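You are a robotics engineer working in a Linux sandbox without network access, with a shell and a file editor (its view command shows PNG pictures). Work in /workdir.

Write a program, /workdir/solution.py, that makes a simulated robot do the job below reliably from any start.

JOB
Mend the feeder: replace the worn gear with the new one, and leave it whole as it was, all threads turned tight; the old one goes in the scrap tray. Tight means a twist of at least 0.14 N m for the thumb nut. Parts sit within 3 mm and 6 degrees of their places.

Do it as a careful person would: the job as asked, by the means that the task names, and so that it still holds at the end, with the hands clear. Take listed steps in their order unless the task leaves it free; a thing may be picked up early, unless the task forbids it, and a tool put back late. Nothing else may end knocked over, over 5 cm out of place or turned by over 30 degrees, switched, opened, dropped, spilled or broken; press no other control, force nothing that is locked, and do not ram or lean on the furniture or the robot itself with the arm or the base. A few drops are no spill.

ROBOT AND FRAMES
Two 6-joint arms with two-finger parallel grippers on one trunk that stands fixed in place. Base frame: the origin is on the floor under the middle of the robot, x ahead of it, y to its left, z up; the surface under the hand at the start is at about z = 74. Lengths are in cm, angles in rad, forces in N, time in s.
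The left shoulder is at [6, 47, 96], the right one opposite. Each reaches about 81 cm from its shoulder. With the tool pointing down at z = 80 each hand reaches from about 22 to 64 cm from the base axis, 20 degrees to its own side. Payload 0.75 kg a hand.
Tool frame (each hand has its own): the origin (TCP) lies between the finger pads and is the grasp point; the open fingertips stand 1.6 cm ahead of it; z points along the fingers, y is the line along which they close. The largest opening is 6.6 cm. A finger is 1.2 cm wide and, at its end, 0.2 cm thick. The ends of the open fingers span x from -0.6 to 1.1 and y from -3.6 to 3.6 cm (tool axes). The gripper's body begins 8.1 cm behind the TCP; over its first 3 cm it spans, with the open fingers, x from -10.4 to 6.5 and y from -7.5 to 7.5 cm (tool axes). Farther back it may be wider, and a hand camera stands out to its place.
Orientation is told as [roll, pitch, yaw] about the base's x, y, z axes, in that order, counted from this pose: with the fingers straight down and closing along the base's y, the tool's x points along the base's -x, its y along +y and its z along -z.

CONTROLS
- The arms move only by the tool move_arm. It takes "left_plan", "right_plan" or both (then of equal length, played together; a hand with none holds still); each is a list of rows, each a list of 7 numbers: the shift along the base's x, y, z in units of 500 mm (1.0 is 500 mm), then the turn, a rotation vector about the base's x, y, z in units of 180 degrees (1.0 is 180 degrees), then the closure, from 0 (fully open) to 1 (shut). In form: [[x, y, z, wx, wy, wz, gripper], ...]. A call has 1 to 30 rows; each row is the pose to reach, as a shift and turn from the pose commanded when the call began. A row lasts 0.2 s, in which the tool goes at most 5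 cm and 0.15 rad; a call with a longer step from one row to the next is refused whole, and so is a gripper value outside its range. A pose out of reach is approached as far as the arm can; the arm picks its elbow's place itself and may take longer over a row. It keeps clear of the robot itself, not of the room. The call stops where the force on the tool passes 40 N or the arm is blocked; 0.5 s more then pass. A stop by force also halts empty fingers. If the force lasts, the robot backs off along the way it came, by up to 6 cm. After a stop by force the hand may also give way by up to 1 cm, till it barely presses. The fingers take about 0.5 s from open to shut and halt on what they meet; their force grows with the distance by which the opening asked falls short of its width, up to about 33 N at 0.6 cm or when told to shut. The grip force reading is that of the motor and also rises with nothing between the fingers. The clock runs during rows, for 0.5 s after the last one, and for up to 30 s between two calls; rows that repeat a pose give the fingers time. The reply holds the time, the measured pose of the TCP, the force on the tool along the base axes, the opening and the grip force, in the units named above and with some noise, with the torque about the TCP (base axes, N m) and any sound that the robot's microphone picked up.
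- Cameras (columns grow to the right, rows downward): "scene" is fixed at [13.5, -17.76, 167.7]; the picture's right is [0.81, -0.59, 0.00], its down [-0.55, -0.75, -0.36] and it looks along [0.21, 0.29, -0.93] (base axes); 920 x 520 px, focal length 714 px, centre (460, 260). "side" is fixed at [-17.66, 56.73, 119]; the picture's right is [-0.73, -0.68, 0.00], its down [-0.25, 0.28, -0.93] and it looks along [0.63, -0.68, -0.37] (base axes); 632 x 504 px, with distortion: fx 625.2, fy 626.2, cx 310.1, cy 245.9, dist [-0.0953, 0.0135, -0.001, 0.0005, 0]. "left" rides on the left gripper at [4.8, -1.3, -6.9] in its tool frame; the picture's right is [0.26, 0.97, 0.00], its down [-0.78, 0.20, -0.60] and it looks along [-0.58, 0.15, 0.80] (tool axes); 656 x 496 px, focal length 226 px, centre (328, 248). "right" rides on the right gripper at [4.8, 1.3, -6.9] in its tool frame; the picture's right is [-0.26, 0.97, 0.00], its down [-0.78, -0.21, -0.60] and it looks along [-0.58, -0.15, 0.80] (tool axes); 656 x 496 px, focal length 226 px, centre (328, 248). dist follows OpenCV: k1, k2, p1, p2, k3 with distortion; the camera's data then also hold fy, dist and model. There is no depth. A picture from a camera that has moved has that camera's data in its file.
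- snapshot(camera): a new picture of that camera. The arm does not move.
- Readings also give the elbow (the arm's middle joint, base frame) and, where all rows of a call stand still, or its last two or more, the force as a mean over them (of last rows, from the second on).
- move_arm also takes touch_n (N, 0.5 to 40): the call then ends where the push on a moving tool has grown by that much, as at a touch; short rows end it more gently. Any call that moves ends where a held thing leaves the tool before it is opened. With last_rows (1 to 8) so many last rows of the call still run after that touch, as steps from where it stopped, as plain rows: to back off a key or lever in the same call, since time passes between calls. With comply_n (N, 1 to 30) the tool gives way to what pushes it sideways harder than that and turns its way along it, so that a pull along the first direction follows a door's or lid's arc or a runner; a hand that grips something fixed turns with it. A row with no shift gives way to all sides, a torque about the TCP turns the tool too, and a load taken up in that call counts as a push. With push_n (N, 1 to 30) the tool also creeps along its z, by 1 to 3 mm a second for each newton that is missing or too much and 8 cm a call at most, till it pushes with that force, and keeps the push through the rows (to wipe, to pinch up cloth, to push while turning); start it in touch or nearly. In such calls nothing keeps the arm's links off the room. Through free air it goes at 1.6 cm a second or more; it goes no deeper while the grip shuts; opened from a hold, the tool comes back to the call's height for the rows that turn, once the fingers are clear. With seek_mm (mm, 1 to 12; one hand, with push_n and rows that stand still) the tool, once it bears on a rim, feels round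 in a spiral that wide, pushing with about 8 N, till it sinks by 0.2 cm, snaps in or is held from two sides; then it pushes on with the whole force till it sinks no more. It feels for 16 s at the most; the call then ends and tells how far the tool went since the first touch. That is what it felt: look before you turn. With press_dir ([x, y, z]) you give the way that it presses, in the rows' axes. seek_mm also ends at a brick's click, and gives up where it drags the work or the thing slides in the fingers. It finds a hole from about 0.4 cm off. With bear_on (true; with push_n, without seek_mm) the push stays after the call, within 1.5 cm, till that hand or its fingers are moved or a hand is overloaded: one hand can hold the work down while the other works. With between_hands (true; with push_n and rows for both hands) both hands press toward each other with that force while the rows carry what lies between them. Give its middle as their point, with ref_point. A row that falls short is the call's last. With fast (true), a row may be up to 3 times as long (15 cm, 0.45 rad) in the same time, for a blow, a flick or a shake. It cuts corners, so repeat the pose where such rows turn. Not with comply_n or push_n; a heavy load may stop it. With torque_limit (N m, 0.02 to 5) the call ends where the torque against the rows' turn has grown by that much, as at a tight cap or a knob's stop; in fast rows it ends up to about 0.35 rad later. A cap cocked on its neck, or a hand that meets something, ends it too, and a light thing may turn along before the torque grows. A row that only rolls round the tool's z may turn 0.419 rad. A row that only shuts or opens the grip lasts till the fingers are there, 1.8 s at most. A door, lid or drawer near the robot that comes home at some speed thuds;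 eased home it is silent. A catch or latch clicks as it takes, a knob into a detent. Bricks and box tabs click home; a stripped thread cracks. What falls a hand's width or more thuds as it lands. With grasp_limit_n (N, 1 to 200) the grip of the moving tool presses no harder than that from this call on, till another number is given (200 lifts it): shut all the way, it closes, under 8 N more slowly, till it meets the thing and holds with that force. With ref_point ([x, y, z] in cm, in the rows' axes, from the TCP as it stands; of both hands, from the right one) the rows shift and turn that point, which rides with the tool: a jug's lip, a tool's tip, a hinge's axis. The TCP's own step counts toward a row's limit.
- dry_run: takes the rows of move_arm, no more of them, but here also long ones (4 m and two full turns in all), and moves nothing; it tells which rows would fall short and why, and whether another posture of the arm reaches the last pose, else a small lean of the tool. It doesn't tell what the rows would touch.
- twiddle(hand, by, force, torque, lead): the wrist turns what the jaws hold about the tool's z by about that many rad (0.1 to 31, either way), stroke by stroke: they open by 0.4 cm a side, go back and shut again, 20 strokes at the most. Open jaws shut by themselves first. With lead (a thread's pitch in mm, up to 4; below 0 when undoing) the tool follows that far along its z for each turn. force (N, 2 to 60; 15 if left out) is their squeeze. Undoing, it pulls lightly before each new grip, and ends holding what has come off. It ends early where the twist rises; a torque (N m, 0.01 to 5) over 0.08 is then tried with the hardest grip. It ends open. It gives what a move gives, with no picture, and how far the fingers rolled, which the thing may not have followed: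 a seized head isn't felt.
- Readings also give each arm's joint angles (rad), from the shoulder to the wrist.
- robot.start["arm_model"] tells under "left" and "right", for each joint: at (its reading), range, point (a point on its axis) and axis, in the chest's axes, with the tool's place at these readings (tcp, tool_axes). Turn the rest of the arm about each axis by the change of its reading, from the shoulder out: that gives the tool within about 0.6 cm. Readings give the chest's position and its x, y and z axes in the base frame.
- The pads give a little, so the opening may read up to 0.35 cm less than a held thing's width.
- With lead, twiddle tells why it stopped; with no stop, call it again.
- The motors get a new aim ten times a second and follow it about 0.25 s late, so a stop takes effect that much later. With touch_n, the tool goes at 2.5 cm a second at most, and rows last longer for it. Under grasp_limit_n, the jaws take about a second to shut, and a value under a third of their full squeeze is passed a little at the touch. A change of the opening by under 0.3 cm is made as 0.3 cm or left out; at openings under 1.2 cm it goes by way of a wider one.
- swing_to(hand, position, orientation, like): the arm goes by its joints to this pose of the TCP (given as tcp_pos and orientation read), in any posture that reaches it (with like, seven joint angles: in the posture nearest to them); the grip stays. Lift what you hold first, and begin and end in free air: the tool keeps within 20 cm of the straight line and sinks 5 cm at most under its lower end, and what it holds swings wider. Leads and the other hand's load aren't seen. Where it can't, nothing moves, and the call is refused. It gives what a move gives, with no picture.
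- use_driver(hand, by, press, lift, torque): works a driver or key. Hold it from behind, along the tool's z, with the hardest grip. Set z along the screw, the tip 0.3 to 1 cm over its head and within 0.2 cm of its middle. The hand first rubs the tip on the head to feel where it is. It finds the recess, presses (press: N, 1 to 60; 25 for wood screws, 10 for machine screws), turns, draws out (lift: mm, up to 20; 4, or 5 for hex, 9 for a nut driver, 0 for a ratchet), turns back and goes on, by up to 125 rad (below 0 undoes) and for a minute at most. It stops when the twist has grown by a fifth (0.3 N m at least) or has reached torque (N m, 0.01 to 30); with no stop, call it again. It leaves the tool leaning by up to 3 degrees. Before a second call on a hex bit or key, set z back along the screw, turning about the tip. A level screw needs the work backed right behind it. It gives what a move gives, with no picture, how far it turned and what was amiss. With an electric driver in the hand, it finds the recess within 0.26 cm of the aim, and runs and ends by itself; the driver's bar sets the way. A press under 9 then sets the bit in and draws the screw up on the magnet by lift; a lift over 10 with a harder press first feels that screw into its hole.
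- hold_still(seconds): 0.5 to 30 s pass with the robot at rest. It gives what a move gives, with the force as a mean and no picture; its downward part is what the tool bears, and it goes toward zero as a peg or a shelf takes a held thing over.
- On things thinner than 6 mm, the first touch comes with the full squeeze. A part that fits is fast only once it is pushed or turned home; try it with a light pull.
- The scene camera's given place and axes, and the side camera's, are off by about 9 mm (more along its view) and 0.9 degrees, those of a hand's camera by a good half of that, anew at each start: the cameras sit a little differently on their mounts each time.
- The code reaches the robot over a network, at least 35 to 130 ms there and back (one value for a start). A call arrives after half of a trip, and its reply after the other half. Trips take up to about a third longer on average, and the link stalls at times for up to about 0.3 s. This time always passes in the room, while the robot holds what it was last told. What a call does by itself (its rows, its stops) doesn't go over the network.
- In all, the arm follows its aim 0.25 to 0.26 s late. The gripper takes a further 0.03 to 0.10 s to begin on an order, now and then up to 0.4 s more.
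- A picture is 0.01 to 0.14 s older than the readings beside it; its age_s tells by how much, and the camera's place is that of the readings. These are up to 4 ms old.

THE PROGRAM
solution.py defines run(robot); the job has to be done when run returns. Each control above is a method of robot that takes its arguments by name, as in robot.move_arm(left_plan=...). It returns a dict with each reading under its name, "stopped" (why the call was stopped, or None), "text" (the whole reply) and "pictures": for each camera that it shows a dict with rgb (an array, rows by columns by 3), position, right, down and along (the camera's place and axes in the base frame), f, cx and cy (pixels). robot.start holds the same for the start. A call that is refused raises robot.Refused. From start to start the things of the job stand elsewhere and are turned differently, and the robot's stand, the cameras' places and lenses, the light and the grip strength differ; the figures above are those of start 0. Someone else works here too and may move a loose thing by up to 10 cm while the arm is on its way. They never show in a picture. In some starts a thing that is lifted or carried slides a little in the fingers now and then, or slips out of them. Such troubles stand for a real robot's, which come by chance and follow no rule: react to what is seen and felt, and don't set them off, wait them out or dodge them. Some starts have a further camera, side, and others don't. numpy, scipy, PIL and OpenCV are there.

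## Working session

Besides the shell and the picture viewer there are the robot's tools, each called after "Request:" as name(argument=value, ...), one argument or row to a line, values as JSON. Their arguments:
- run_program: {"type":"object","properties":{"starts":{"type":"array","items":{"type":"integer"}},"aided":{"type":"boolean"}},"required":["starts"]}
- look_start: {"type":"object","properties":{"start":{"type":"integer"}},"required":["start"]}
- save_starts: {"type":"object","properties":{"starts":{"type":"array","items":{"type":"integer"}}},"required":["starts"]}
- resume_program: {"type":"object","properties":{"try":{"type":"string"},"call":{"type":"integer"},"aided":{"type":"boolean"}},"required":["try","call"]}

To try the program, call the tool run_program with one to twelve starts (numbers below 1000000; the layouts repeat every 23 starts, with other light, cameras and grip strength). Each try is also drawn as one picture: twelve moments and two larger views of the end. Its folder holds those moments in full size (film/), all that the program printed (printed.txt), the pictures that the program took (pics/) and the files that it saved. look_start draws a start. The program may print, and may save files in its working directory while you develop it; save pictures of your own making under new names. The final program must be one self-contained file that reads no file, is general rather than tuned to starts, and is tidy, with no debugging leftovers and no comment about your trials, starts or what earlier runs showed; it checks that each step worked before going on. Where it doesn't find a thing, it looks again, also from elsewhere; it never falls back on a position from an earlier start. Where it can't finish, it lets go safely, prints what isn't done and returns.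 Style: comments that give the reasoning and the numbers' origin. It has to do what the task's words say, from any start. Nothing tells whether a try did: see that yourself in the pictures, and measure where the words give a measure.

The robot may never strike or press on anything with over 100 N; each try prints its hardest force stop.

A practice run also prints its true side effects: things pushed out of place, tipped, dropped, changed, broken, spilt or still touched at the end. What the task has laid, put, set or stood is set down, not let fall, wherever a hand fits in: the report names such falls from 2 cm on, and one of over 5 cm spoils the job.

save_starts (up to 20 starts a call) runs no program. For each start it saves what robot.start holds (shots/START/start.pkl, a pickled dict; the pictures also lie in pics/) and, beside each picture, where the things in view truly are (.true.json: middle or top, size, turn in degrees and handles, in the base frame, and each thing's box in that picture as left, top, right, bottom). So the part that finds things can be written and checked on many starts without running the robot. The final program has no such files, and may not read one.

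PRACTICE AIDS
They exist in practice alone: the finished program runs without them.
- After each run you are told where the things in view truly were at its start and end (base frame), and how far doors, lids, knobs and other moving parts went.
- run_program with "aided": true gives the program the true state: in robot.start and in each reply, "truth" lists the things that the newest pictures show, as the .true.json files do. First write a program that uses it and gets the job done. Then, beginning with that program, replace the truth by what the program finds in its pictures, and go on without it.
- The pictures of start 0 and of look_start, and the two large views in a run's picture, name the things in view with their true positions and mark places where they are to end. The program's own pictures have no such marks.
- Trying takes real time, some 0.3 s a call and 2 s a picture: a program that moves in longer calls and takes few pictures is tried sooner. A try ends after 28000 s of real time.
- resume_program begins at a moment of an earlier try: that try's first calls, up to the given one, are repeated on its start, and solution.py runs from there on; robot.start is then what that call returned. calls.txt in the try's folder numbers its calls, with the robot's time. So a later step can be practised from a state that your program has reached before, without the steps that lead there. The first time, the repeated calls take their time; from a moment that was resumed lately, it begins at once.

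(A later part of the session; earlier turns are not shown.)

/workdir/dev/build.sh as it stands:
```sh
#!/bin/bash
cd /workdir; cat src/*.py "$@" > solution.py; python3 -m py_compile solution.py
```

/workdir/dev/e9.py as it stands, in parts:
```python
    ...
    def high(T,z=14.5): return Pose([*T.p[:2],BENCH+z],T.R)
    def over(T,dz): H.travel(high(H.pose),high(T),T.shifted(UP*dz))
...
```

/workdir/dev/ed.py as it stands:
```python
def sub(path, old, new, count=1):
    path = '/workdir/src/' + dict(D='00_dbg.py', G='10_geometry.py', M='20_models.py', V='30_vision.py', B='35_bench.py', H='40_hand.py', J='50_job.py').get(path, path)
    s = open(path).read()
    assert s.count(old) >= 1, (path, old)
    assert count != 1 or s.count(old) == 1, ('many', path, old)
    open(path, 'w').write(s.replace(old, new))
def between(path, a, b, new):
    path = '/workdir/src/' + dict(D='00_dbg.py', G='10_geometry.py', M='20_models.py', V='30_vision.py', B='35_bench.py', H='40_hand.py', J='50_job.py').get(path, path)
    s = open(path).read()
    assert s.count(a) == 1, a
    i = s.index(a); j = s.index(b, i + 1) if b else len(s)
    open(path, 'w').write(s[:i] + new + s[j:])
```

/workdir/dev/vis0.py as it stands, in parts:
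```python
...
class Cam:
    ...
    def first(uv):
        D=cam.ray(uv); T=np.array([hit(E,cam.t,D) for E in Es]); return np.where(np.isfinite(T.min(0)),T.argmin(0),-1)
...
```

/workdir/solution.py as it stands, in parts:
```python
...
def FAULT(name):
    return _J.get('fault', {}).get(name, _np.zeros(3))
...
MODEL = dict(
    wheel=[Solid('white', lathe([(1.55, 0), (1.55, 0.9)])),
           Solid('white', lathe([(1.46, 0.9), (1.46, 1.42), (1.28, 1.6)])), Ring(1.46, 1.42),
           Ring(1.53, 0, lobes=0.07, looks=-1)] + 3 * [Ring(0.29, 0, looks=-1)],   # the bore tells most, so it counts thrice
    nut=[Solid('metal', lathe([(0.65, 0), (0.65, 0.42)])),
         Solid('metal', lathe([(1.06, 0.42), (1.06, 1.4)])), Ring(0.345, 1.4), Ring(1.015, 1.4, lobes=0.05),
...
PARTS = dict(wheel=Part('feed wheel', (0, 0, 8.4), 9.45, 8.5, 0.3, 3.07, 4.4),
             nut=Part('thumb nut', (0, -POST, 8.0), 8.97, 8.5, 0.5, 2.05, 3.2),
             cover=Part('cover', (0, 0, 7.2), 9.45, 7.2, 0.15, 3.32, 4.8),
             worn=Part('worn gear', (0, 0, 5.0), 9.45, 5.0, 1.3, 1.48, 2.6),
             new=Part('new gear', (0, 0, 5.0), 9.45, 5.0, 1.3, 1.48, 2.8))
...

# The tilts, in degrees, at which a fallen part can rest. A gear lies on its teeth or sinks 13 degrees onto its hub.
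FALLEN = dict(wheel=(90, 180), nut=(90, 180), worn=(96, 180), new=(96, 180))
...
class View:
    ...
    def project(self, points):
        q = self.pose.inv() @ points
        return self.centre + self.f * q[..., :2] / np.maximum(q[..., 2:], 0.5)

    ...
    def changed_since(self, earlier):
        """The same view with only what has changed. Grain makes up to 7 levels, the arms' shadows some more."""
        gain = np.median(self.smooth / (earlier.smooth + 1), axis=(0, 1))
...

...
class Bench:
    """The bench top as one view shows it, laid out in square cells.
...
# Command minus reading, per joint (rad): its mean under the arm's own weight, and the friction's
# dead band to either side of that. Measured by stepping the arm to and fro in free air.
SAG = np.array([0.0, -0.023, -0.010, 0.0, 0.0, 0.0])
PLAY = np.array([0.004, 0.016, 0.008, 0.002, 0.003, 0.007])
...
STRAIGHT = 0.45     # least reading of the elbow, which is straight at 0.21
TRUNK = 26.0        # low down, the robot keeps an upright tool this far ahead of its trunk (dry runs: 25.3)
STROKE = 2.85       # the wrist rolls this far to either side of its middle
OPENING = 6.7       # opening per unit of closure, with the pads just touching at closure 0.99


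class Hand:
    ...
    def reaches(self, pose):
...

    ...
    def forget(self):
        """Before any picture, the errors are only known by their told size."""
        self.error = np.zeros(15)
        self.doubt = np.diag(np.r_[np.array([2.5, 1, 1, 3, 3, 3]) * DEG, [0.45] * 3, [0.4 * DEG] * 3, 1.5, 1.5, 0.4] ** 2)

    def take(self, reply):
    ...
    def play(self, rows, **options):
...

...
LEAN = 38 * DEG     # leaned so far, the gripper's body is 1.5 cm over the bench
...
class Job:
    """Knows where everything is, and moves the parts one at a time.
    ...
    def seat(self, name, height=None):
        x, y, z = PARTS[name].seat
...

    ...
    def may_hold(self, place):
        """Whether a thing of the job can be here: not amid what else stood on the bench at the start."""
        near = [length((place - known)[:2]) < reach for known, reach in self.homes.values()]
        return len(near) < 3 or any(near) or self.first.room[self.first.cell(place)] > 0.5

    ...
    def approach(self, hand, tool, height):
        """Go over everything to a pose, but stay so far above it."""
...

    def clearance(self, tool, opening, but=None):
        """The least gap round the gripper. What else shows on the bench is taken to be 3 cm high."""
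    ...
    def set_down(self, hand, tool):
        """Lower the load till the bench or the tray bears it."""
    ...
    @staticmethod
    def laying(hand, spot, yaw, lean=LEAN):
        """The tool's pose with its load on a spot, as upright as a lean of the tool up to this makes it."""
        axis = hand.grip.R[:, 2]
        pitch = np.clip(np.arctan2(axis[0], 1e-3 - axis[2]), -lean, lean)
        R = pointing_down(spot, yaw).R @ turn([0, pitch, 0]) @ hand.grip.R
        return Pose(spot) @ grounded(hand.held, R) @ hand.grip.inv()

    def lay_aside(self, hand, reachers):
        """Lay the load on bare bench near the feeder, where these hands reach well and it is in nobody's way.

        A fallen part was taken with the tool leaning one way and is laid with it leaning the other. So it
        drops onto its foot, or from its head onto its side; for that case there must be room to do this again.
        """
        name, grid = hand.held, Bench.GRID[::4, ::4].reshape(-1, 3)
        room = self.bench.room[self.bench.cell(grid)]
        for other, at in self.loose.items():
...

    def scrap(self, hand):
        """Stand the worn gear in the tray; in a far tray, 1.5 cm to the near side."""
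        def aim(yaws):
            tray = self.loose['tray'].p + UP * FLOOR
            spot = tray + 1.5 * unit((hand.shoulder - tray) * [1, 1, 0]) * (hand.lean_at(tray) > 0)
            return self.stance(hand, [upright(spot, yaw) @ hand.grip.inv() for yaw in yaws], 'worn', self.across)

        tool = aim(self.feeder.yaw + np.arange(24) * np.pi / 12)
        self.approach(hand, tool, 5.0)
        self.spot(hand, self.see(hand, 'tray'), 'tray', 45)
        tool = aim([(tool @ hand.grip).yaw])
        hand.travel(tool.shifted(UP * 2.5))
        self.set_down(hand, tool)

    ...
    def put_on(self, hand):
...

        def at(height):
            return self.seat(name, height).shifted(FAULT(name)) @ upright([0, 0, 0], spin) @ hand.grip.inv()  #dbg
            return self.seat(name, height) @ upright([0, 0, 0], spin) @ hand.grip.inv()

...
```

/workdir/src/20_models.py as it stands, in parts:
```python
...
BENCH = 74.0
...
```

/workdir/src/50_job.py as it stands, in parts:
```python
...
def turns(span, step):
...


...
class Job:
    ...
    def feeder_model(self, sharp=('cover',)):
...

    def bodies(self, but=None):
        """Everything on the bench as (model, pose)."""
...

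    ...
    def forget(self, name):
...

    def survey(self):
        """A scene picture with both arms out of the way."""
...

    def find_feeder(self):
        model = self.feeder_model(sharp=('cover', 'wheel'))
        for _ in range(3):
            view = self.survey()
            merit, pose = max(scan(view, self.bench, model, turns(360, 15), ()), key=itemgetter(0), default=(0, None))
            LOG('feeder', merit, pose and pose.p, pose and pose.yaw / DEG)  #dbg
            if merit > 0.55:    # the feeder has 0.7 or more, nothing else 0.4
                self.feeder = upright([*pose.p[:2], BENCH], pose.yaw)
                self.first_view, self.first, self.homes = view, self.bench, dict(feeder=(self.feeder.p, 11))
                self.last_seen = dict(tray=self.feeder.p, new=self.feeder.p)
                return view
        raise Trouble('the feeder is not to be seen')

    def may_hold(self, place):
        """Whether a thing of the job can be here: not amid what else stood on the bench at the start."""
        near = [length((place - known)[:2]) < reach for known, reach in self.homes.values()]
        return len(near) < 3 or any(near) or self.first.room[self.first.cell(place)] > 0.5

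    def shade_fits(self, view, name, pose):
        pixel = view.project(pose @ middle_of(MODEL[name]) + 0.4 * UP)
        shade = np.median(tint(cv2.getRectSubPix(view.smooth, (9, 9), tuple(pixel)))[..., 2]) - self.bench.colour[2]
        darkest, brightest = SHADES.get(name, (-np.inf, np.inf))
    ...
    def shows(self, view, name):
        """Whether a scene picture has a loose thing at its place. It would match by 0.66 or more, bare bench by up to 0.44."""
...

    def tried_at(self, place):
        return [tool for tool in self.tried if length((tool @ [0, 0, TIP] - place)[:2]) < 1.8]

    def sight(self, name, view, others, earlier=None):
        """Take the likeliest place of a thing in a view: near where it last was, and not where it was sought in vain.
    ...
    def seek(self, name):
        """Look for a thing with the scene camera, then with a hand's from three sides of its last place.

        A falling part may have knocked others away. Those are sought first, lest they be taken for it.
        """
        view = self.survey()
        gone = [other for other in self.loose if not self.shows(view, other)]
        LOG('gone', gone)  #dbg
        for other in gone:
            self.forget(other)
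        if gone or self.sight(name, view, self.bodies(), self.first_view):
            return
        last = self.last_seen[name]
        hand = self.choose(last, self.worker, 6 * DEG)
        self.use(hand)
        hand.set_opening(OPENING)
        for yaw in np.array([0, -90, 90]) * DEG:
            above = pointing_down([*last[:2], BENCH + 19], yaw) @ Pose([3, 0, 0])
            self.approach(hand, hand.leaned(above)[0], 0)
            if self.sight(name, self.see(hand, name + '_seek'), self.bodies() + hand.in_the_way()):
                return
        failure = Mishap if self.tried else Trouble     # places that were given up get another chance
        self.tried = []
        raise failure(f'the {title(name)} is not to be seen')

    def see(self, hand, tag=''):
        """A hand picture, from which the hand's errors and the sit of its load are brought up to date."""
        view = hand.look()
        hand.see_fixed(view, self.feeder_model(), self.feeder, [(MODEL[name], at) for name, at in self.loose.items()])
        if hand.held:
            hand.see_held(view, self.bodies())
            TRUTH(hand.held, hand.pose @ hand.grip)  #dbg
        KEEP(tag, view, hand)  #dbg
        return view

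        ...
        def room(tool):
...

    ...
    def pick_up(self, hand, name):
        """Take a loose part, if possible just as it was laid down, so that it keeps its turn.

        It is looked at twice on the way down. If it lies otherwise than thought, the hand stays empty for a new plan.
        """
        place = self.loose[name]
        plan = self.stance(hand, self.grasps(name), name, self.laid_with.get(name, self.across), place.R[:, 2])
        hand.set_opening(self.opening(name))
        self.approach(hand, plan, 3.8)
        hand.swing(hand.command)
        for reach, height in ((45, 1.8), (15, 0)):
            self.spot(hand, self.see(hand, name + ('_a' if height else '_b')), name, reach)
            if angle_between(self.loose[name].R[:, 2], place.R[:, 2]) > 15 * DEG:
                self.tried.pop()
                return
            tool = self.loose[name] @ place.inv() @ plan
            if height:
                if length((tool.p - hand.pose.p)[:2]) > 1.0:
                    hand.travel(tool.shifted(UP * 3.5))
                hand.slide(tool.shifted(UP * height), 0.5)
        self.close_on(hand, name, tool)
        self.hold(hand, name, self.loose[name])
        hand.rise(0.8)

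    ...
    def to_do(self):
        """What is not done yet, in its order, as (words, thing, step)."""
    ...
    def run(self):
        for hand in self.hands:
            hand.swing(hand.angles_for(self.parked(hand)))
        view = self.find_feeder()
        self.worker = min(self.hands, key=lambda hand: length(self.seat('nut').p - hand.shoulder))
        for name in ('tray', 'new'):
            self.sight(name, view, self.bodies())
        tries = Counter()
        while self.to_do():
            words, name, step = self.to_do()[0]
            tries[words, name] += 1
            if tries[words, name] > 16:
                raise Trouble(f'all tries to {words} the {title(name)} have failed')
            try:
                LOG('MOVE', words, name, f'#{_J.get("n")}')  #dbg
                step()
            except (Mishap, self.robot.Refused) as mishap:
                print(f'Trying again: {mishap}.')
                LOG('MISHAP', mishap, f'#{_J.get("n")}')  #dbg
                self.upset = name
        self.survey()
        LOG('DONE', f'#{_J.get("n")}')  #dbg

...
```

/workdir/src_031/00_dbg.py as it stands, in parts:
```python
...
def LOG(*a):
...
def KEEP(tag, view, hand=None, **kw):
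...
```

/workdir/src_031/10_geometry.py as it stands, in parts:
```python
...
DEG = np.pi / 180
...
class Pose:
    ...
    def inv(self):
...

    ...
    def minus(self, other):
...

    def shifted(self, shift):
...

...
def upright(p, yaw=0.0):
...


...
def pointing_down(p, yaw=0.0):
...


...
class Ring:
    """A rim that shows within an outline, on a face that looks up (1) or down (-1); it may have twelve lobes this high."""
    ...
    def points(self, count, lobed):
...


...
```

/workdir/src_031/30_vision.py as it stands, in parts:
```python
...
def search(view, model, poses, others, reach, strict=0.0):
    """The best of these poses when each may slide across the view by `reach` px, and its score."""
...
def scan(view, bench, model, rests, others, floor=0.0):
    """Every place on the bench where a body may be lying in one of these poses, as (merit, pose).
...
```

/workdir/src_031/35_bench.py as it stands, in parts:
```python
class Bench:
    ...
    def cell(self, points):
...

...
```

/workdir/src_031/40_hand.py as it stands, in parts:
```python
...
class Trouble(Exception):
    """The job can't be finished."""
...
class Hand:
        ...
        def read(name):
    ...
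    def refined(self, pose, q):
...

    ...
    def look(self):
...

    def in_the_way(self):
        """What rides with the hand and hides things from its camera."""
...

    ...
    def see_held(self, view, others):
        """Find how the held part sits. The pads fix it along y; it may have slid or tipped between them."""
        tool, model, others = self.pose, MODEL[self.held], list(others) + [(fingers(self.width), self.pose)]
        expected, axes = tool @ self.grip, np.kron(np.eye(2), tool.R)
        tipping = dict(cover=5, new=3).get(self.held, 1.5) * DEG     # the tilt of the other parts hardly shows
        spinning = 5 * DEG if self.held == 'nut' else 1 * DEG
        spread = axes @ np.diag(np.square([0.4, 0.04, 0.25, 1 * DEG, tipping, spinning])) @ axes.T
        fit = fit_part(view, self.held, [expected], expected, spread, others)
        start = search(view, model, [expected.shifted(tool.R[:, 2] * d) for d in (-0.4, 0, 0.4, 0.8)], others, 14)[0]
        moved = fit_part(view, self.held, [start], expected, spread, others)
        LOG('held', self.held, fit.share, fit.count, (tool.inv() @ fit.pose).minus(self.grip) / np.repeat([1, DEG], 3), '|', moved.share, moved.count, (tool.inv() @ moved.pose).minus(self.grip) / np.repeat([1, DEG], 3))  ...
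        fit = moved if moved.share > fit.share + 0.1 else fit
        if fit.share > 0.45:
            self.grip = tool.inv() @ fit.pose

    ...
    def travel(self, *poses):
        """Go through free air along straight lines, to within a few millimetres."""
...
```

```bash
cd /workdir/dev; python3 - <<'E'
from ed import sub, between
import re
sub('H', "fit = moved if moved.share > fit.share + 0.1 else fit", "fit = moved if moved.share > fit.share + 0.02 else fit")
between('J', "    def find_feeder(self):", "    def may_hold", '''    def find_feeder(self):
        """Look for the feeder with the scene camera, then with each hand's from over its half of the bench."""
        model = self.feeder_model(sharp=('cover', 'wheel'))
        for hand in (None, None, *self.hands):
            view = self.first_view = self.survey()
            self.first_bench, self.active, others = self.bench, hand, ()
            if hand:
                hand.travel(pointing_down([42, 8 * hand.sign, BENCH + 26]))
                view, others = hand.look(), hand.in_the_way()
                KEEP('feeder', view, hand)  #dbg
            found = scan(view, self.bench, model, turns(360, 15), others)
            merit, pose = max(found, key=itemgetter(0), default=(0, None))
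            LOG('feeder', merit, pose and pose.p, pose and pose.yaw / DEG)  #dbg
            if merit > 0.55:    # the feeder has 0.7 or more, nothing else 0.4
                self.feeder = upright([*pose.p[:2], BENCH], pose.yaw)
                self.homes = dict(feeder=(self.feeder.p, 11))
                self.last_seen = dict(tray=self.feeder.p, new=self.feeder.p)
                return
        raise Trouble('the feeder is not to be seen')

''')
sub('J', "self.first.room[self.first.cell(place)] > 0.5", "self.first_bench.room[self.first_bench.cell(place)] > 0.5")
sub('J', """        view = self.find_feeder()
""", """        self.find_feeder()
""")
sub('J', "            self.sight(name, view, self.bodies())\n", "            self.sight(name, self.first_view, self.bodies())\n")
sub('J', """        gone = [other for other in self.loose if not self.shows(view, other)]
        LOG('gone', gone)  #dbg
        for other in gone:
            self.forget(other)
        if gone or self.sight(""", """        if self.missing(view) or self.sight(""")
sub('J', """    def tried_at(self, place):""", '''    def missing(self, view):
        """The loose things that a scene picture doesn't show at their places. They will have to be sought."""
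        gone = [name for name in self.loose if not self.shows(view, name)]
        LOG('gone', gone)  #dbg
        for name in gone:
            self.forget(name)
        return gone

    def tried_at(self, place):''')
sub('J', "        while self.to_do():\n", "        while self.to_do() or self.missing(self.survey()):      # that last look also clears the hands\n")
sub('J', """        self.survey()
        LOG('DONE'""", """        LOG('DONE'""")
# drop picture tags
p='/workdir/src/50_job.py'; s=open(p).read()
s=s.replace("self.see(hand, name + ('_a' if height else '_b'))","self.see(hand)")
s=re.sub(r"self\.see\(hand, [^()]*\)", "self.see(hand)", s)
s=s.replace("def see(self, hand, tag=''):","def see(self, hand):")
s=s.replace("KEEP(tag, view, hand)  #dbg","KEEP(CALLER(hand), view, hand)  #dbg")
open(p,'w').write(s)
open('/workdir/src/00_dbg.py','a').write('''def CALLER(hand):
    import sys
    f = sys._getframe(2)
    return f"{f.f_locals.get('name') or hand.held or ''}_{f.f_code.co_name}"
''')
E
cd ..; grep -n "self.see(" src/50_job.py | wc -l; cat src/[1-5]*.py | grep -v '#dbg' | awk 'length>120 {print length": "$0}'; cat dev/x_drop.py | head -30
```

```text
14
123:     """A rim that shows within an outline, on a face that looks up (1) or down (-1); it may have twelve lobes this high."""
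125:            Ring(1.53, 0, lobes=0.07, looks=-1)] + 3 * [Ring(0.29, 0, looks=-1)],   # the bore tells most, so it counts thrice
123:                     cv2.fillConvexPoly(mask, cv2.convexHull(self.project(pose @ piece.points).round().astype(np.int32)), 1)
124:                   for piece in model if isinstance(piece, Ring) and piece.radius * scale > 3 and piece.looks * facing > 0.2]
122:         self.doubt = np.diag(np.r_[np.array([2.5, 1, 1, 3, 3, 3]) * DEG, [0.45] * 3, [0.4 * DEG] * 3, 1.5, 1.5, 0.4] ** 2)
126:             if not self.play([np.r_[pose.minus(origin) / np.repeat([50, np.pi], 3), self.closure].tolist() for pose in part]):
126:         reply = self.robot.swing_to(hand=self.side, position=pose.p.tolist(), orientation=angles.tolist(), like=like.tolist())
127:         """Whether a scene picture has a loose thing at its place. It would match by 0.66 or more, bare bench by up to 0.44."""
136:             found += [(merit + 0.15, pose) for merit, pose in scan(view.changed_since(earlier), self.bench, MODEL[name], rests, others)]
134:             room = np.minimum(room, np.linalg.norm(grid - at.p, axis=1) - np.linalg.norm(MODEL[other][0].points[:, :2], axis=1).max())
122:         cost = (np.linalg.norm(grid - self.feeder.p, axis=1) + 8 * np.maximum(3.5 - room, 0) + 4 * np.maximum(far - 56, 0)
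121:         yaws = self.across + np.array(sorted(range(-150, 181, 30), key=lambda angle: (angle % 90 > 0, abs(angle)))) * DEG
122:         for margin, lean, again in ((2.0, LEAN, twice), (0.7, LEAN, twice), (0.7, LEAN, False), (0.7, 0.7 * LEAN, False)):
121:         """Thread the load onto its pin. Where it stays on the pin's tip, the hole is felt for; then it is aimed anew."""
128:         """Press on the wheel's top with the shut fingers till it snaps on. If it bears more than a push fit takes, it is on."""


# dev: drop what is carried, now and then
_play, _drops, _rng = Hand.play, [], []
def _play_and_drop(self, rows, **options):
    if not _rng:
        _rng.append(np.random.default_rng(int(abs(self.robot.start['left_tcp_pos'][0] * 1e3 + self.robot.start['right_tcp_pos'][1] * 1e5))))
    rng = _rng[0]
    if self.held and len(rows) > 7 and not options and self.held not in _drops and rng.random() < 0.55 and length(rows[-1][:3]) > 0.1:
        k = int(rng.integers(3, len(rows) - 2))
        self.closure = max(0.0, 0.99 - (self.width + 1.2) / OPENING)
        rows = rows[:k] + [row[:6] + [self.closure] for row in rows[k:k + 3]]
        name, self.held = self.held, None
        _drops.append(name)
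        _play(self, rows)
        self.relax()
        LOG('DROP', name, self.pose.p - _J['job'].feeder.p)
        raise Mishap(f'the {title(name)} was dropped')
    return _play(self, rows, **options)
Hand.play = _play_and_drop
```

```bash
cd /workdir/dev; python3 - <<'E'
from ed import sub, between
p='/workdir/src/10_geometry.py'; s=open(p).read()
open(p,'w').write('''"""Mend the feeder: exchange its worn gear for the new one, and put the worn one in the scrap tray.

The feed wheel (a push fit), the thumb nut and the cover come off in that order and are laid on
the bench. The worn gear goes in the tray, the new one on the shaft, and the rest back on in reverse.

Things are found by fitting the outlines of simple solids to pictures: the scene camera's for the
layout, a hand's for each grasp and each pin. The arms' readings are some millimetres and degrees
off, so each hand also learns its errors from the feeder and from its own fingers in these pictures.

`Job.to_do` derives the next step from what is known to be where. Each step checks its own result;
after a mishap the part is sought afresh, and the work goes on from whatever state is found.
Lengths are in cm, angles in rad, forces in N.
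"""
'''+s)
sub('G', '''"""A rim that shows within an outline, on a face that looks up (1) or down (-1); it may have twelve lobes this high."""''',
 '''"""A rim that shows within an outline, on a face that looks up (1) or down (-1). It may have twelve lobes."""''')
sub('M', '''           Ring(1.53, 0, lobes=0.07, looks=-1)] + 3 * [Ring(0.29, 0, looks=-1)],   # the bore tells most, so it counts thrice
''', '''           Ring(1.53, 0, lobes=0.07, looks=-1)] + 3 * [Ring(0.29, 0, looks=-1)],    # the bore tells most
''')
sub('V', '''                    cv2.fillConvexPoly(mask, cv2.convexHull(self.project(pose @ piece.points).round().astype(np.int32)), 1)
''', '''                    corners = self.project(pose @ piece.points).round().astype(np.int32)
                    cv2.fillConvexPoly(mask, cv2.convexHull(corners), 1)
''')
sub('V', '''                  for piece in model if isinstance(piece, Ring) and piece.radius * scale > 3 and piece.looks * facing > 0.2]
''', '''                  for piece in model
                  if isinstance(piece, Ring) and piece.radius * scale > 3 and piece.looks * facing > 0.2]
''')
sub('H', '''        self.error = np.zeros(15)
        self.doubt = np.diag(np.r_[np.array([2.5, 1, 1, 3, 3, 3]) * DEG, [0.45] * 3, [0.4 * DEG] * 3, 1.5, 1.5, 0.4] ** 2)
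''', '''        joints, mount, base = np.array([2.5, 1, 1, 3, 3, 3]) * DEG, [0.45] * 3 + [0.4 * DEG] * 3, [1.5, 1.5, 0.4]
        self.error, self.doubt = np.zeros(15), np.diag(np.r_[joints, mount, base] ** 2)
''')
sub('H', '''            if not self.play([np.r_[pose.minus(origin) / np.repeat([50, np.pi], 3), self.closure].tolist() for pose in part]):
''', '''            if not self.play([np.r_[pose.minus(origin) / ROW_UNITS, self.closure].tolist() for pose in part]):
''')
sub('H', '''OPENING = 6.7       # opening per unit of closure, with the pads just touching at closure 0.99
''', '''OPENING = 6.7       # opening per unit of closure, with the pads just touching at closure 0.99
ROW_UNITS = np.repeat([50, np.pi], 3)
''')
sub('H', '''        reply = self.robot.swing_to(hand=self.side, position=pose.p.tolist(), orientation=angles.tolist(), like=like.tolist())
''', '''        reply = self.robot.swing_to(hand=self.side, position=pose.p.tolist(), orientation=angles.tolist(),
                                    like=like.tolist())
''')
sub('H', '''TRUNK = 26.0        # low down, the robot keeps an upright tool this far ahead of its trunk (dry runs: 25.3)
''', '''TRUNK = 26.0        # least x of a low, upright tool: the robot guards its trunk from 25.3 on
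''')
sub('H', '''# dead band to either side of that. Measured by stepping the arm to and fro in free air.
''', '''# dead band to either side of that, as they read when the arm steps to and fro in free air.
''')
sub('J', '''        """Whether a scene picture has a loose thing at its place. It would match by 0.66 or more, bare bench by up to 0.44."""
''', '''        """Whether a scene picture has a loose thing at its place: it matches by over 0.65, bare bench by under 0.45."""
''')
sub('J', '''            found += [(merit + 0.15, pose) for merit, pose in scan(view.changed_since(earlier), self.bench, MODEL[name], rests, others)]
''', '''            fresh = scan(view.changed_since(earlier), self.bench, MODEL[name], rests, others)
            found += [(merit + 0.15, pose) for merit, pose in fresh]
''')
sub('J', "what else stood on the bench at the start.", "what else stood on the bench at first.")
sub('J', "# the feeder has 0.7 or more, nothing else 0.4", "# the feeder scores 0.7 or more, other things under 0.4")
sub('M', '''# The tilts, in degrees''', '''def radius_of(model):
    return np.linalg.norm(model[0].points[:, :2], axis=1).max()


# The tilts, in degrees''')
between('J', "    def lay_aside(self, hand, reachers):", "    def scrap(self, hand):", '''    def free_spots(self, name, reachers):
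        """Places on the bench for a part, the best first.

        It should have 3.5 cm of room for the fingers, lie within 56 cm of these hands' shoulders so that
        they needn't lean, keep off the bench's rim and the trunk, and be near the feeder but not behind it.
        """
        grid = Bench.GRID[::4, ::4].reshape(-1, 3)
        room = self.bench.room[self.bench.cell(grid)]
        for other, at in self.loose.items():
            room = np.minimum(room, np.linalg.norm(grid - at.p, axis=1) - radius_of(MODEL[other]))
        for place in self.blocked:
            room = np.minimum(room, np.linalg.norm(grid - place, axis=1) - 2)
        room = room - radius_of(MODEL[name])
        far = np.max([np.linalg.norm((grid - hand.shoulder)[:, :2], axis=1) for hand in reachers], axis=0)
        cost = (8 * np.maximum(3.5 - room, 0) + 1e3 * (room < 0.5) + 4 * np.maximum(far - 56, 0)
                + 2 * np.maximum(7 - self.bench.inland[self.bench.cell(grid)], 0)
                + 10 * np.maximum(TRUNK + 3.5 - grid[:, 0], 0)
                + np.linalg.norm(grid - self.feeder.p, axis=1) + np.maximum(grid[:, 0] - self.feeder.p[0], 0))
        return grid[np.argsort(cost)]

    def lay_aside(self, hand, reachers):
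        """Lay the load on bare bench, where these hands can take it again.

        A fallen part was taken with the tool leaning one way and is laid with it leaning the other. So it
        drops onto its foot, or from its head onto its side; for that case there must be room to do this again.
        """
        name, twice = hand.held, hand.grip.tilt < 115 * DEG
        spots = self.free_spots(name, reachers)
        spots = spots[:240:4] if hand.holds_fallen else spots[:40]
        square_first = sorted(range(-150, 181, 30), key=lambda angle: (angle % 90 > 0, abs(angle)))
        wishes = ((2.0, LEAN, twice), (0.7, LEAN, twice), (0.7, LEAN, False), (0.7, 0.7 * LEAN, False))
        for (margin, lean, again), yaw, spot in product(wishes, self.across + np.radians(square_first), spots):
            tools = [self.laying(hand, spot, yaw, lean)]
            if again:
                tools.append(self.laying(hand, spot, yaw + np.pi, 0.75 * lean))
            if all(self.clearance(tool, PARTS[name].opening) > margin and hand.reaches(tool) for tool in tools):
                LOG('lay', name, spot - self.feeder.p, yaw / DEG, 'lean', 180 - tools[0].tilt / DEG, 'tilt', (tools[0] @ hand.grip).tilt / DEG, 'margin', margin, again, 'room', self.bench.room[self.bench.cell(spot)])  #dbg
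                self.approach(hand, tools[0], 2.5)
                self.see(hand)
                self.set_down(hand, self.laying(hand, spot, yaw, lean))
                return
        raise Trouble('there is no room on the bench')

''')
sub('J', "    def laying(hand, spot, yaw, lean=LEAN):", "    def laying(hand, spot, yaw, lean):")
sub('J', '''"""Thread the load onto its pin. Where it stays on the pin's tip, the hole is felt for; then it is aimed anew."""''',
 '''"""Thread the load onto its pin. If it stays on the tip, the hole is felt for; then it is aimed anew."""''')
sub('J', '''"""Press on the wheel's top with the shut fingers till it snaps on. If it bears more than a push fit takes, it is on."""''',
 '''"""Press on the wheel with the shut fingers till it snaps, or bears well over the 25 N that a push fit takes."""''')
sub('J', '''        def at(height):
            return self.seat(name, height).shifted(FAULT(name)) @ upright([0, 0, 0], spin) @ hand.grip.inv()  #dbg
''', '''        def at(height):
''')
E
cd ..; cat src/[1-5]*.py | grep -v '#dbg' | awk 'length>120 {print length": "$0}'
cat > dev/final.sh <<'E'
#!/bin/bash
cd /workdir; cat src/[1-5]*.py | grep -v '#dbg' > solution.py; python3 -m py_compile solution.py
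E
chmod +x dev/final.sh; dev/final.sh; wc -l solution.py; python3 -m pyflakes solution.py 2>&1 | head; python3 - <<'E'
import ast,re
s=open('/workdir/solution.py').read()
t=ast.parse(s)
names=set()
for n in ast.walk(t):
    if isinstance(n,(ast.FunctionDef,ast.ClassDef)): names.add(n.name)
    if isinstance(n,ast.Name) and isinstance(n.ctx,ast.Store): names.add(n.id)
    if isinstance(n,ast.Attribute) and isinstance(n.ctx,ast.Store): names.add(n.attr)
    if isinstance(n,ast.alias): names.add((n.asname or n.name).split('.')[0])
    if isinstance(n,ast.arg): names.add(n.arg)
loads=set()
for n in ast.walk(t):
    if isinstance(n,ast.Name) and isinstance(n.ctx,ast.Load): loads.add(n.id)
    if isinstance(n,ast.Attribute) and isinstance(n.ctx,ast.Load): loads.add(n.attr)
print('never loaded',names-loads)
import builtins
print('undefined',{n.id for n in ast.walk(t) if isinstance(n,ast.Name)}-names-set(dir(builtins))-{'mishap','trouble'})
for f in ast.walk(t):
    if isinstance(f,ast.FunctionDef):
        st={n.id for n in ast.walk(f) if isinstance(n,ast.Name) and isinstance(n.ctx,ast.Store)}|{a.arg for a in f.args.args}
        ld={n.id for n in ast.walk(f) if isinstance(n,ast.Name) and isinstance(n.ctx,ast.Load)}
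        if st-ld-{'_','self'}: print(f.name,st-ld-{'_','self'})
E
```

```text
1706 solution.py
python3.13: No module named pyflakes
never loaded {'__matmul__', '_', '__init__'}
undefined set()
see_fingers {'score'}
see_fixed {'score'}
```

```bash
cd /workdir/dev; python3 - <<'E'
from ed import sub, between
sub('H', "        start, score = search(view, model, starts, (), 36)\n", "        start = search(view, model, starts, (), 36)[0]      # 1 cm of error in the mount makes about 25 px\n")
sub('H', "LOG('fingers', self.side, score, ", "LOG('fingers', self.side, ")
sub('H', "        start, score = search(view, model, starts, others, reach)\n", "        start = search(view, model, starts, others, reach)[0]\n")
sub('H', "LOG('fixed', self.side, reach, score, ", "LOG('fixed', self.side, reach, ")
sub('H', '''        axes = np.array([[0.2562,''', '''        # The left camera's right, down and along in the tool frame; the right camera is its mirror image.
        axes = np.array([[0.2562,''')
sub('H', '''    def refined(self, pose, q):
''', '''    def refined(self, pose, q):
        """Joint angles that suit a pose, read to 0.01 cm and 1 mrad, and these angles, read to 4 mrad."""
''')
sub('H', '''        """Correct the errors from a body whose place is known."""
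''', '''        """Correct the errors from a body whose place is known. It is sought within twice their standard deviation."""
''')
sub('H', '''        """Play joint commands as rows, with more rows put between them where a step is too long."""
''', '''        """Play joint commands as rows, with more put between them to keep under a row's 5 cm and 0.15 rad."""
''')
sub('H', '''        """Turn the last joint alone; more than 0 is anticlockwise from above."""
''', '''        """Turn the last joint alone, in rows of under 0.419 rad; more than 0 is anticlockwise from above."""
''')
sub('V', '''    stuff that has a colour of its own. Grey and white things are known by their edges alone.
''', '''    stuff that has a colour of its own. Each ramp spans the gap between that stuff's colour ratios and
    those of the bench and the other stuffs. Grey and white things are known by their edges alone.
''')
sub('J', '''                self.homes = dict(feeder=(self.feeder.p, 11))
''', '''                self.homes = dict(feeder=(self.feeder.p, 11))       # places with a radius: see may_hold
''')
sub('J', '''        if merit < 0.45:
            return False
''', '''        if merit < 0.45:    # a doubtful place is worth the close look that comes before any grasp
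            return False
''')
sub('J', '''        around = pose @ (2.5 *''', '''        # A part with no bare bench round it lies in the dish or the tray.
        around = pose @ (2.5 *''')
sub('J', '''        """Turn the nut back stroke by stroke, till a light pull lifts it."""
''', '''        """Turn the nut back stroke by stroke, till a light pull lifts it. Its 0.5 cm of thread take about seven."""
''')
sub('J', '''            hard = np.median(over[-3:])''', '''            hard = np.median(over[-3:])''')
sub('J', '''        Pads that slip under it would walk off the nut after a radian, so 0.7 rad of twisting end it too.
''', '''        Over 0.07 N m is more than the readings' scatter, and the steps are then short. Pads that slip
        would walk off the nut after a radian, so 0.7 rad under such a twist end the stroke too.
''')
sub('J', '''        askew = taker.holds_fallen''', '''        # A part that is 10 degrees off the fingers' axis would jam on its pin: it is laid down and taken anew.
        askew = taker.holds_fallen''')
E
cd ..; cat src/[1-5]*.py | grep -v '#dbg' | awk 'length>120 {print length": "$0}'
cat > dev/x_blind.py <<'E'


# dev: the scene camera does not find the feeder
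_scan = scan
def scan(view, bench, model, rests, others, floor=0.0):
    return [] if view.size[0] > 800 and len(model) > 10 else _scan(view, bench, model, rests, others, floor)
E
grep -n "floor" src/*.py | grep -v FLOOR; dev/build.sh dev/x_blind.py
```

```text
src/30_vision.py:278:def scan(view, bench, model, rests, others, floor=0.0):
src/30_vision.py:292:        pose = rest.shifted(view.onto_level(pose @ middle, BENCH + floor + (rest @ middle)[2]) - rest @ middle)
src/40_hand.py:198:    def learn(self, measure, fit, floor):
src/40_hand.py:201:        noise = np.linalg.inv(fit.weight + 1e-6 * np.eye(6)) + np.diag(np.square(floor))
```

```bash
cd /workdir/dev; python3 - <<'E'
from ed import sub
sub('V', "def scan(view, bench, model, rests, others, floor=0.0):", "def scan(view, bench, model, rests, others):")
sub('V', "BENCH + floor + (rest @ middle)[2]", "BENCH + (rest @ middle)[2]")
E
cd ..; sed -i 's/, floor=0.0//; s/, floor)/)/' dev/x_blind.py; dev/build.sh dev/x_blind.py; tail -5 solution.py
```

```text
# dev: the scene camera does not find the feeder
_scan = scan
def scan(view, bench, model, rests, others):
    return [] if view.size[0] > 800 and len(model) > 10 else _scan(view, bench, model, rests, others)
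```

Request:
run_program(
  starts=[1090,1105,1111],
  aided=true,
)

```text
start 1090: the program ran to its end; ended at 718 s after 653 calls; force stops 0; side effects: none; picture: runs/032_start1090/film.png
truly, at the start (base frame, cm): new gear middle [29.9, 15.5, 75.4], turned -106.0 degrees; feeder cover middle [46.0, 10.0, 81.6], turned -90.0 degrees; thumb nut middle [46.0, 6.7, 82.7], turned -90.0 degrees; feed wheel middle [46.0, 10.0, 83.2], turned -90.0 degrees; worn gear middle [46.0, 10.0, 80.0], turned -90.0 degrees; scrap tray top [43.6, -6.0, 74.4], turned -31.0 degrees; scrap tray middle [43.6, -6.0, 75.1], turned -31.0 degrees; spares dish middle [29.9, 15.5, 74.6], turned -106.0 degrees; blue fuse middle [42.5, 40.2, 75.8], turned -90.0 degrees; terminal block middle [48.0, 40.2, 75.8], turned -90.0 degrees
truly, at the end (base frame, cm): new gear middle [46.0, 10.0, 80.0], turned -106.0 degrees; feeder cover middle [46.0, 10.0, 81.6], turned -90.0 degrees; thumb nut middle [46.0, 6.7, 82.7], turned -176.0 degrees; feed wheel middle [46.0, 10.0, 83.2], turned -90.0 degrees; worn gear middle [43.6, -6.1, 75.4], turned -89.0 degrees; scrap tray top [43.6, -5.9, 74.4], turned -31.0 degrees; red fuse middle [42.5, 45.8, 75.8], turned -90.0 degrees; blue fuse middle [42.5, 40.2, 75.8], turned -90.0 degrees; terminal block middle [48.0, 45.8, 75.8], turned -90.0 degrees; terminal block middle [48.0, 40.2, 75.8], turned -90.0 degrees; fan bridge middle [32.0, 64.0, 74.7], turned -87.0 degrees; module stand middle [48.0, 43.0, 74.7], turned -90.0 degrees; memory card middle [53.5, 43.0, 76.2], turned -90.0 degrees; printer controller middle [48.5, 64.0, 76.5], turned -90.0 degrees; spares dish middle [29.9, 15.5, 74.6], turned -106.0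 degrees

start 1105: the program ran to its end; ended at 740 s after 690 calls; force stops 0; side effects: none; picture: runs/032_start1105/film.png
truly, at the start (base frame, cm): new gear middle [54.4, 24.4, 75.4], turned -99.0 degrees; feeder cover middle [51.0, 10.0, 81.6], turned -90.0 degrees; thumb nut middle [51.0, 6.7, 82.7], turned -90.0 degrees; feed wheel middle [51.0, 10.0, 83.2], turned -90.0 degrees; worn gear middle [51.0, 10.0, 80.0], turned -90.0 degrees; scrap tray top [39.7, 18.2, 74.4], turned 70.0 degrees; scrap tray middle [39.7, 18.2, 75.1], turned 70.0 degrees; blue fuse middle [47.5, 40.2, 75.8], turned -90.0 degrees; red fuse middle [47.5, 45.8, 75.8], turned -90.0 degrees; terminal block middle [53.0, 40.2, 75.8], turned -90.0 degrees; terminal block middle [53.0, 45.8, 75.8], turned -90.0 degrees; spares dish middle [54.4, 24.4, 74.6], turned -99.0 degrees; module stand middle [53.0, 43.0, 74.7], turned -90.0 degrees; memory card middle [58.5, 43.0, 76.2], turned -90.0 degrees; feeder leaflet middle [72.9, 7.3, 87.3], turned -87.0 degrees
truly, at the end (base frame, cm): new gear middle [51.0, 10.0, 80.0], turned -100.0 degrees; feeder cover middle [50.9, 10.0, 81.6], turned -90.0 degrees; thumb nut middle [51.0, 6.7, 82.7], turned -180.0 degrees; feed wheel middle [51.0, 10.0, 83.2], turned -90.0 degrees; worn gear middle [39.5, 17.8, 75.4], turned -90.0 degrees; scrap tray top [39.7, 18.2, 74.4], turned 70.0 degrees; red fuse middle [47.5, 45.8, 75.8], turned -90.0 degrees; blue fuse middle [47.5, 40.2, 75.8], turned -90.0 degrees; terminal block middle [53.0, 45.8, 75.8], turned -90.0 degrees; terminal block middle [53.0, 40.2, 75.8], turned -90.0 degrees; module stand middle [53.0, 43.0, 74.7], turned -90.0 degrees; scrap tray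 middle [39.7, 18.2, 75.1], turned 70.0 degrees; memory card middle [58.5, 43.0, 76.2], turned -90.0 degrees; printer controller middle [53.5, 64.0, 76.5], turned -90.0 degrees; spares dish middle [54.5, 24.4, 74.6], turned -99.0 degrees
Trying again: the thumb nut has given way when tried.

start 1111: the program ran to its end; ended at 1752 s after 1459 calls; force stops 0; side effects: none; picture: runs/032_start1111/film.png
truly, at the start (base frame, cm): new gear middle [36.7, 10.0, 75.4], turned -57.0 degrees; feeder cover middle [46.0, -5.0, 81.6], turned -90.0 degrees; thumb nut middle [46.0, -8.3, 82.7], turned -90.0 degrees; feed wheel middle [46.0, -5.0, 83.2], turned -90.0 degrees; worn gear middle [46.0, -5.0, 80.0], turned -90.0 degrees; scrap tray top [41.6, -19.6, 74.4], turned 142.0 degrees; spares dish middle [36.7, 10.0, 74.6], turned -57.0 degrees; scrap tray middle [41.6, -19.6, 75.1], turned 142.0 degrees; blue fuse middle [42.5, 25.2, 75.8], turned -90.0 degrees; terminal block middle [48.0, 25.2, 75.8], turned -90.0 degrees; red fuse middle [42.5, 30.8, 75.8], turned -90.0 degrees; feeder leaflet middle [66.2, -10.9, 87.3], turned -92.0 degrees; module stand middle [48.0, 28.0, 74.7], turned -90.0 degrees; terminal block middle [48.0, 30.8, 75.8], turned -90.0 degrees; memory card middle [53.5, 28.0, 76.2], turned -90.0 degrees
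truly, at the end (base frame, cm): new gear middle [46.0, -5.0, 80.0], turned 3.0 degrees; feeder cover middle [46.0, -5.0, 81.6], turned -90.0 degrees; thumb nut middle [46.0, -8.3, 82.7], turned 94.0 degrees; feed wheel middle [46.0, -5.0, 83.2], turned -101.0 degrees; worn gear middle [42.0, -19.1, 75.4], turned -90.0 degrees; scrap tray top [41.6, -19.6, 74.4], turned 142.0 degrees; fan bridge middle [32.0, 49.0, 74.7], turned -87.0 degrees; red fuse middle [42.5, 30.8, 75.8], turned -90.0 degrees; blue fuse middle [42.5, 25.2, 75.8], turned -90.0 degrees; terminal block middle [48.0, 30.8, 75.8], turned -90.0 degrees; printer controller middle [48.5, 49.0, 76.5], turned -90.0 degrees; module stand middle [48.0, 28.0, 74.7], turned -90.0 degrees; terminal block middle [48.0, 25.2, 75.8], turned -90.0 degrees; scrap tray middle [41.6, -19.6, 75.1], turned 142.0 degrees; memory card middle [53.5, 28.0, 76.2], turned -90.0 degrees; stepper driver middle [43.5, 71.4, 75.7], turned 85.0 degrees
Trying again: the new gear is not where it was.
Trying again: the new gear is not where it was.
Trying again: the cover is not where it was.
Trying again: there is no room for the gripper at the cover.
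Trying again: the cover is not where it was.
Trying again: the cover is not where it was.
Trying again: the cover is not where it was.
Trying again: the cover is not where it was.
Trying again: the thumb nut is not where it was.
Trying again: the thumb nut is not where it was.
Trying again: the thumb nut is not where it was.
Trying again: the thumb nut is not where it was.
Trying again: the thumb nut is not where it was.
Trying again: the thumb nut is not where it was.
Trying again: the thumb nut is not where it was.
Trying again: the thumb nut is not where it was.
Trying again: the thumb nut is not where it was.
Trying again: the feed wheel is not where it was.
Trying again: the feed wheel is not where it was.
Trying again: the feed wheel is not where it was.
Trying again: the feed wheel is not where it was.
Trying again: the feed wheel is not where it was.
Trying again: the feed wheel does not go on.
Trying again: the feed wheel does not go on.
Trying again: the feed wheel does not go on.
Trying again: the feed wheel does not go on.
```

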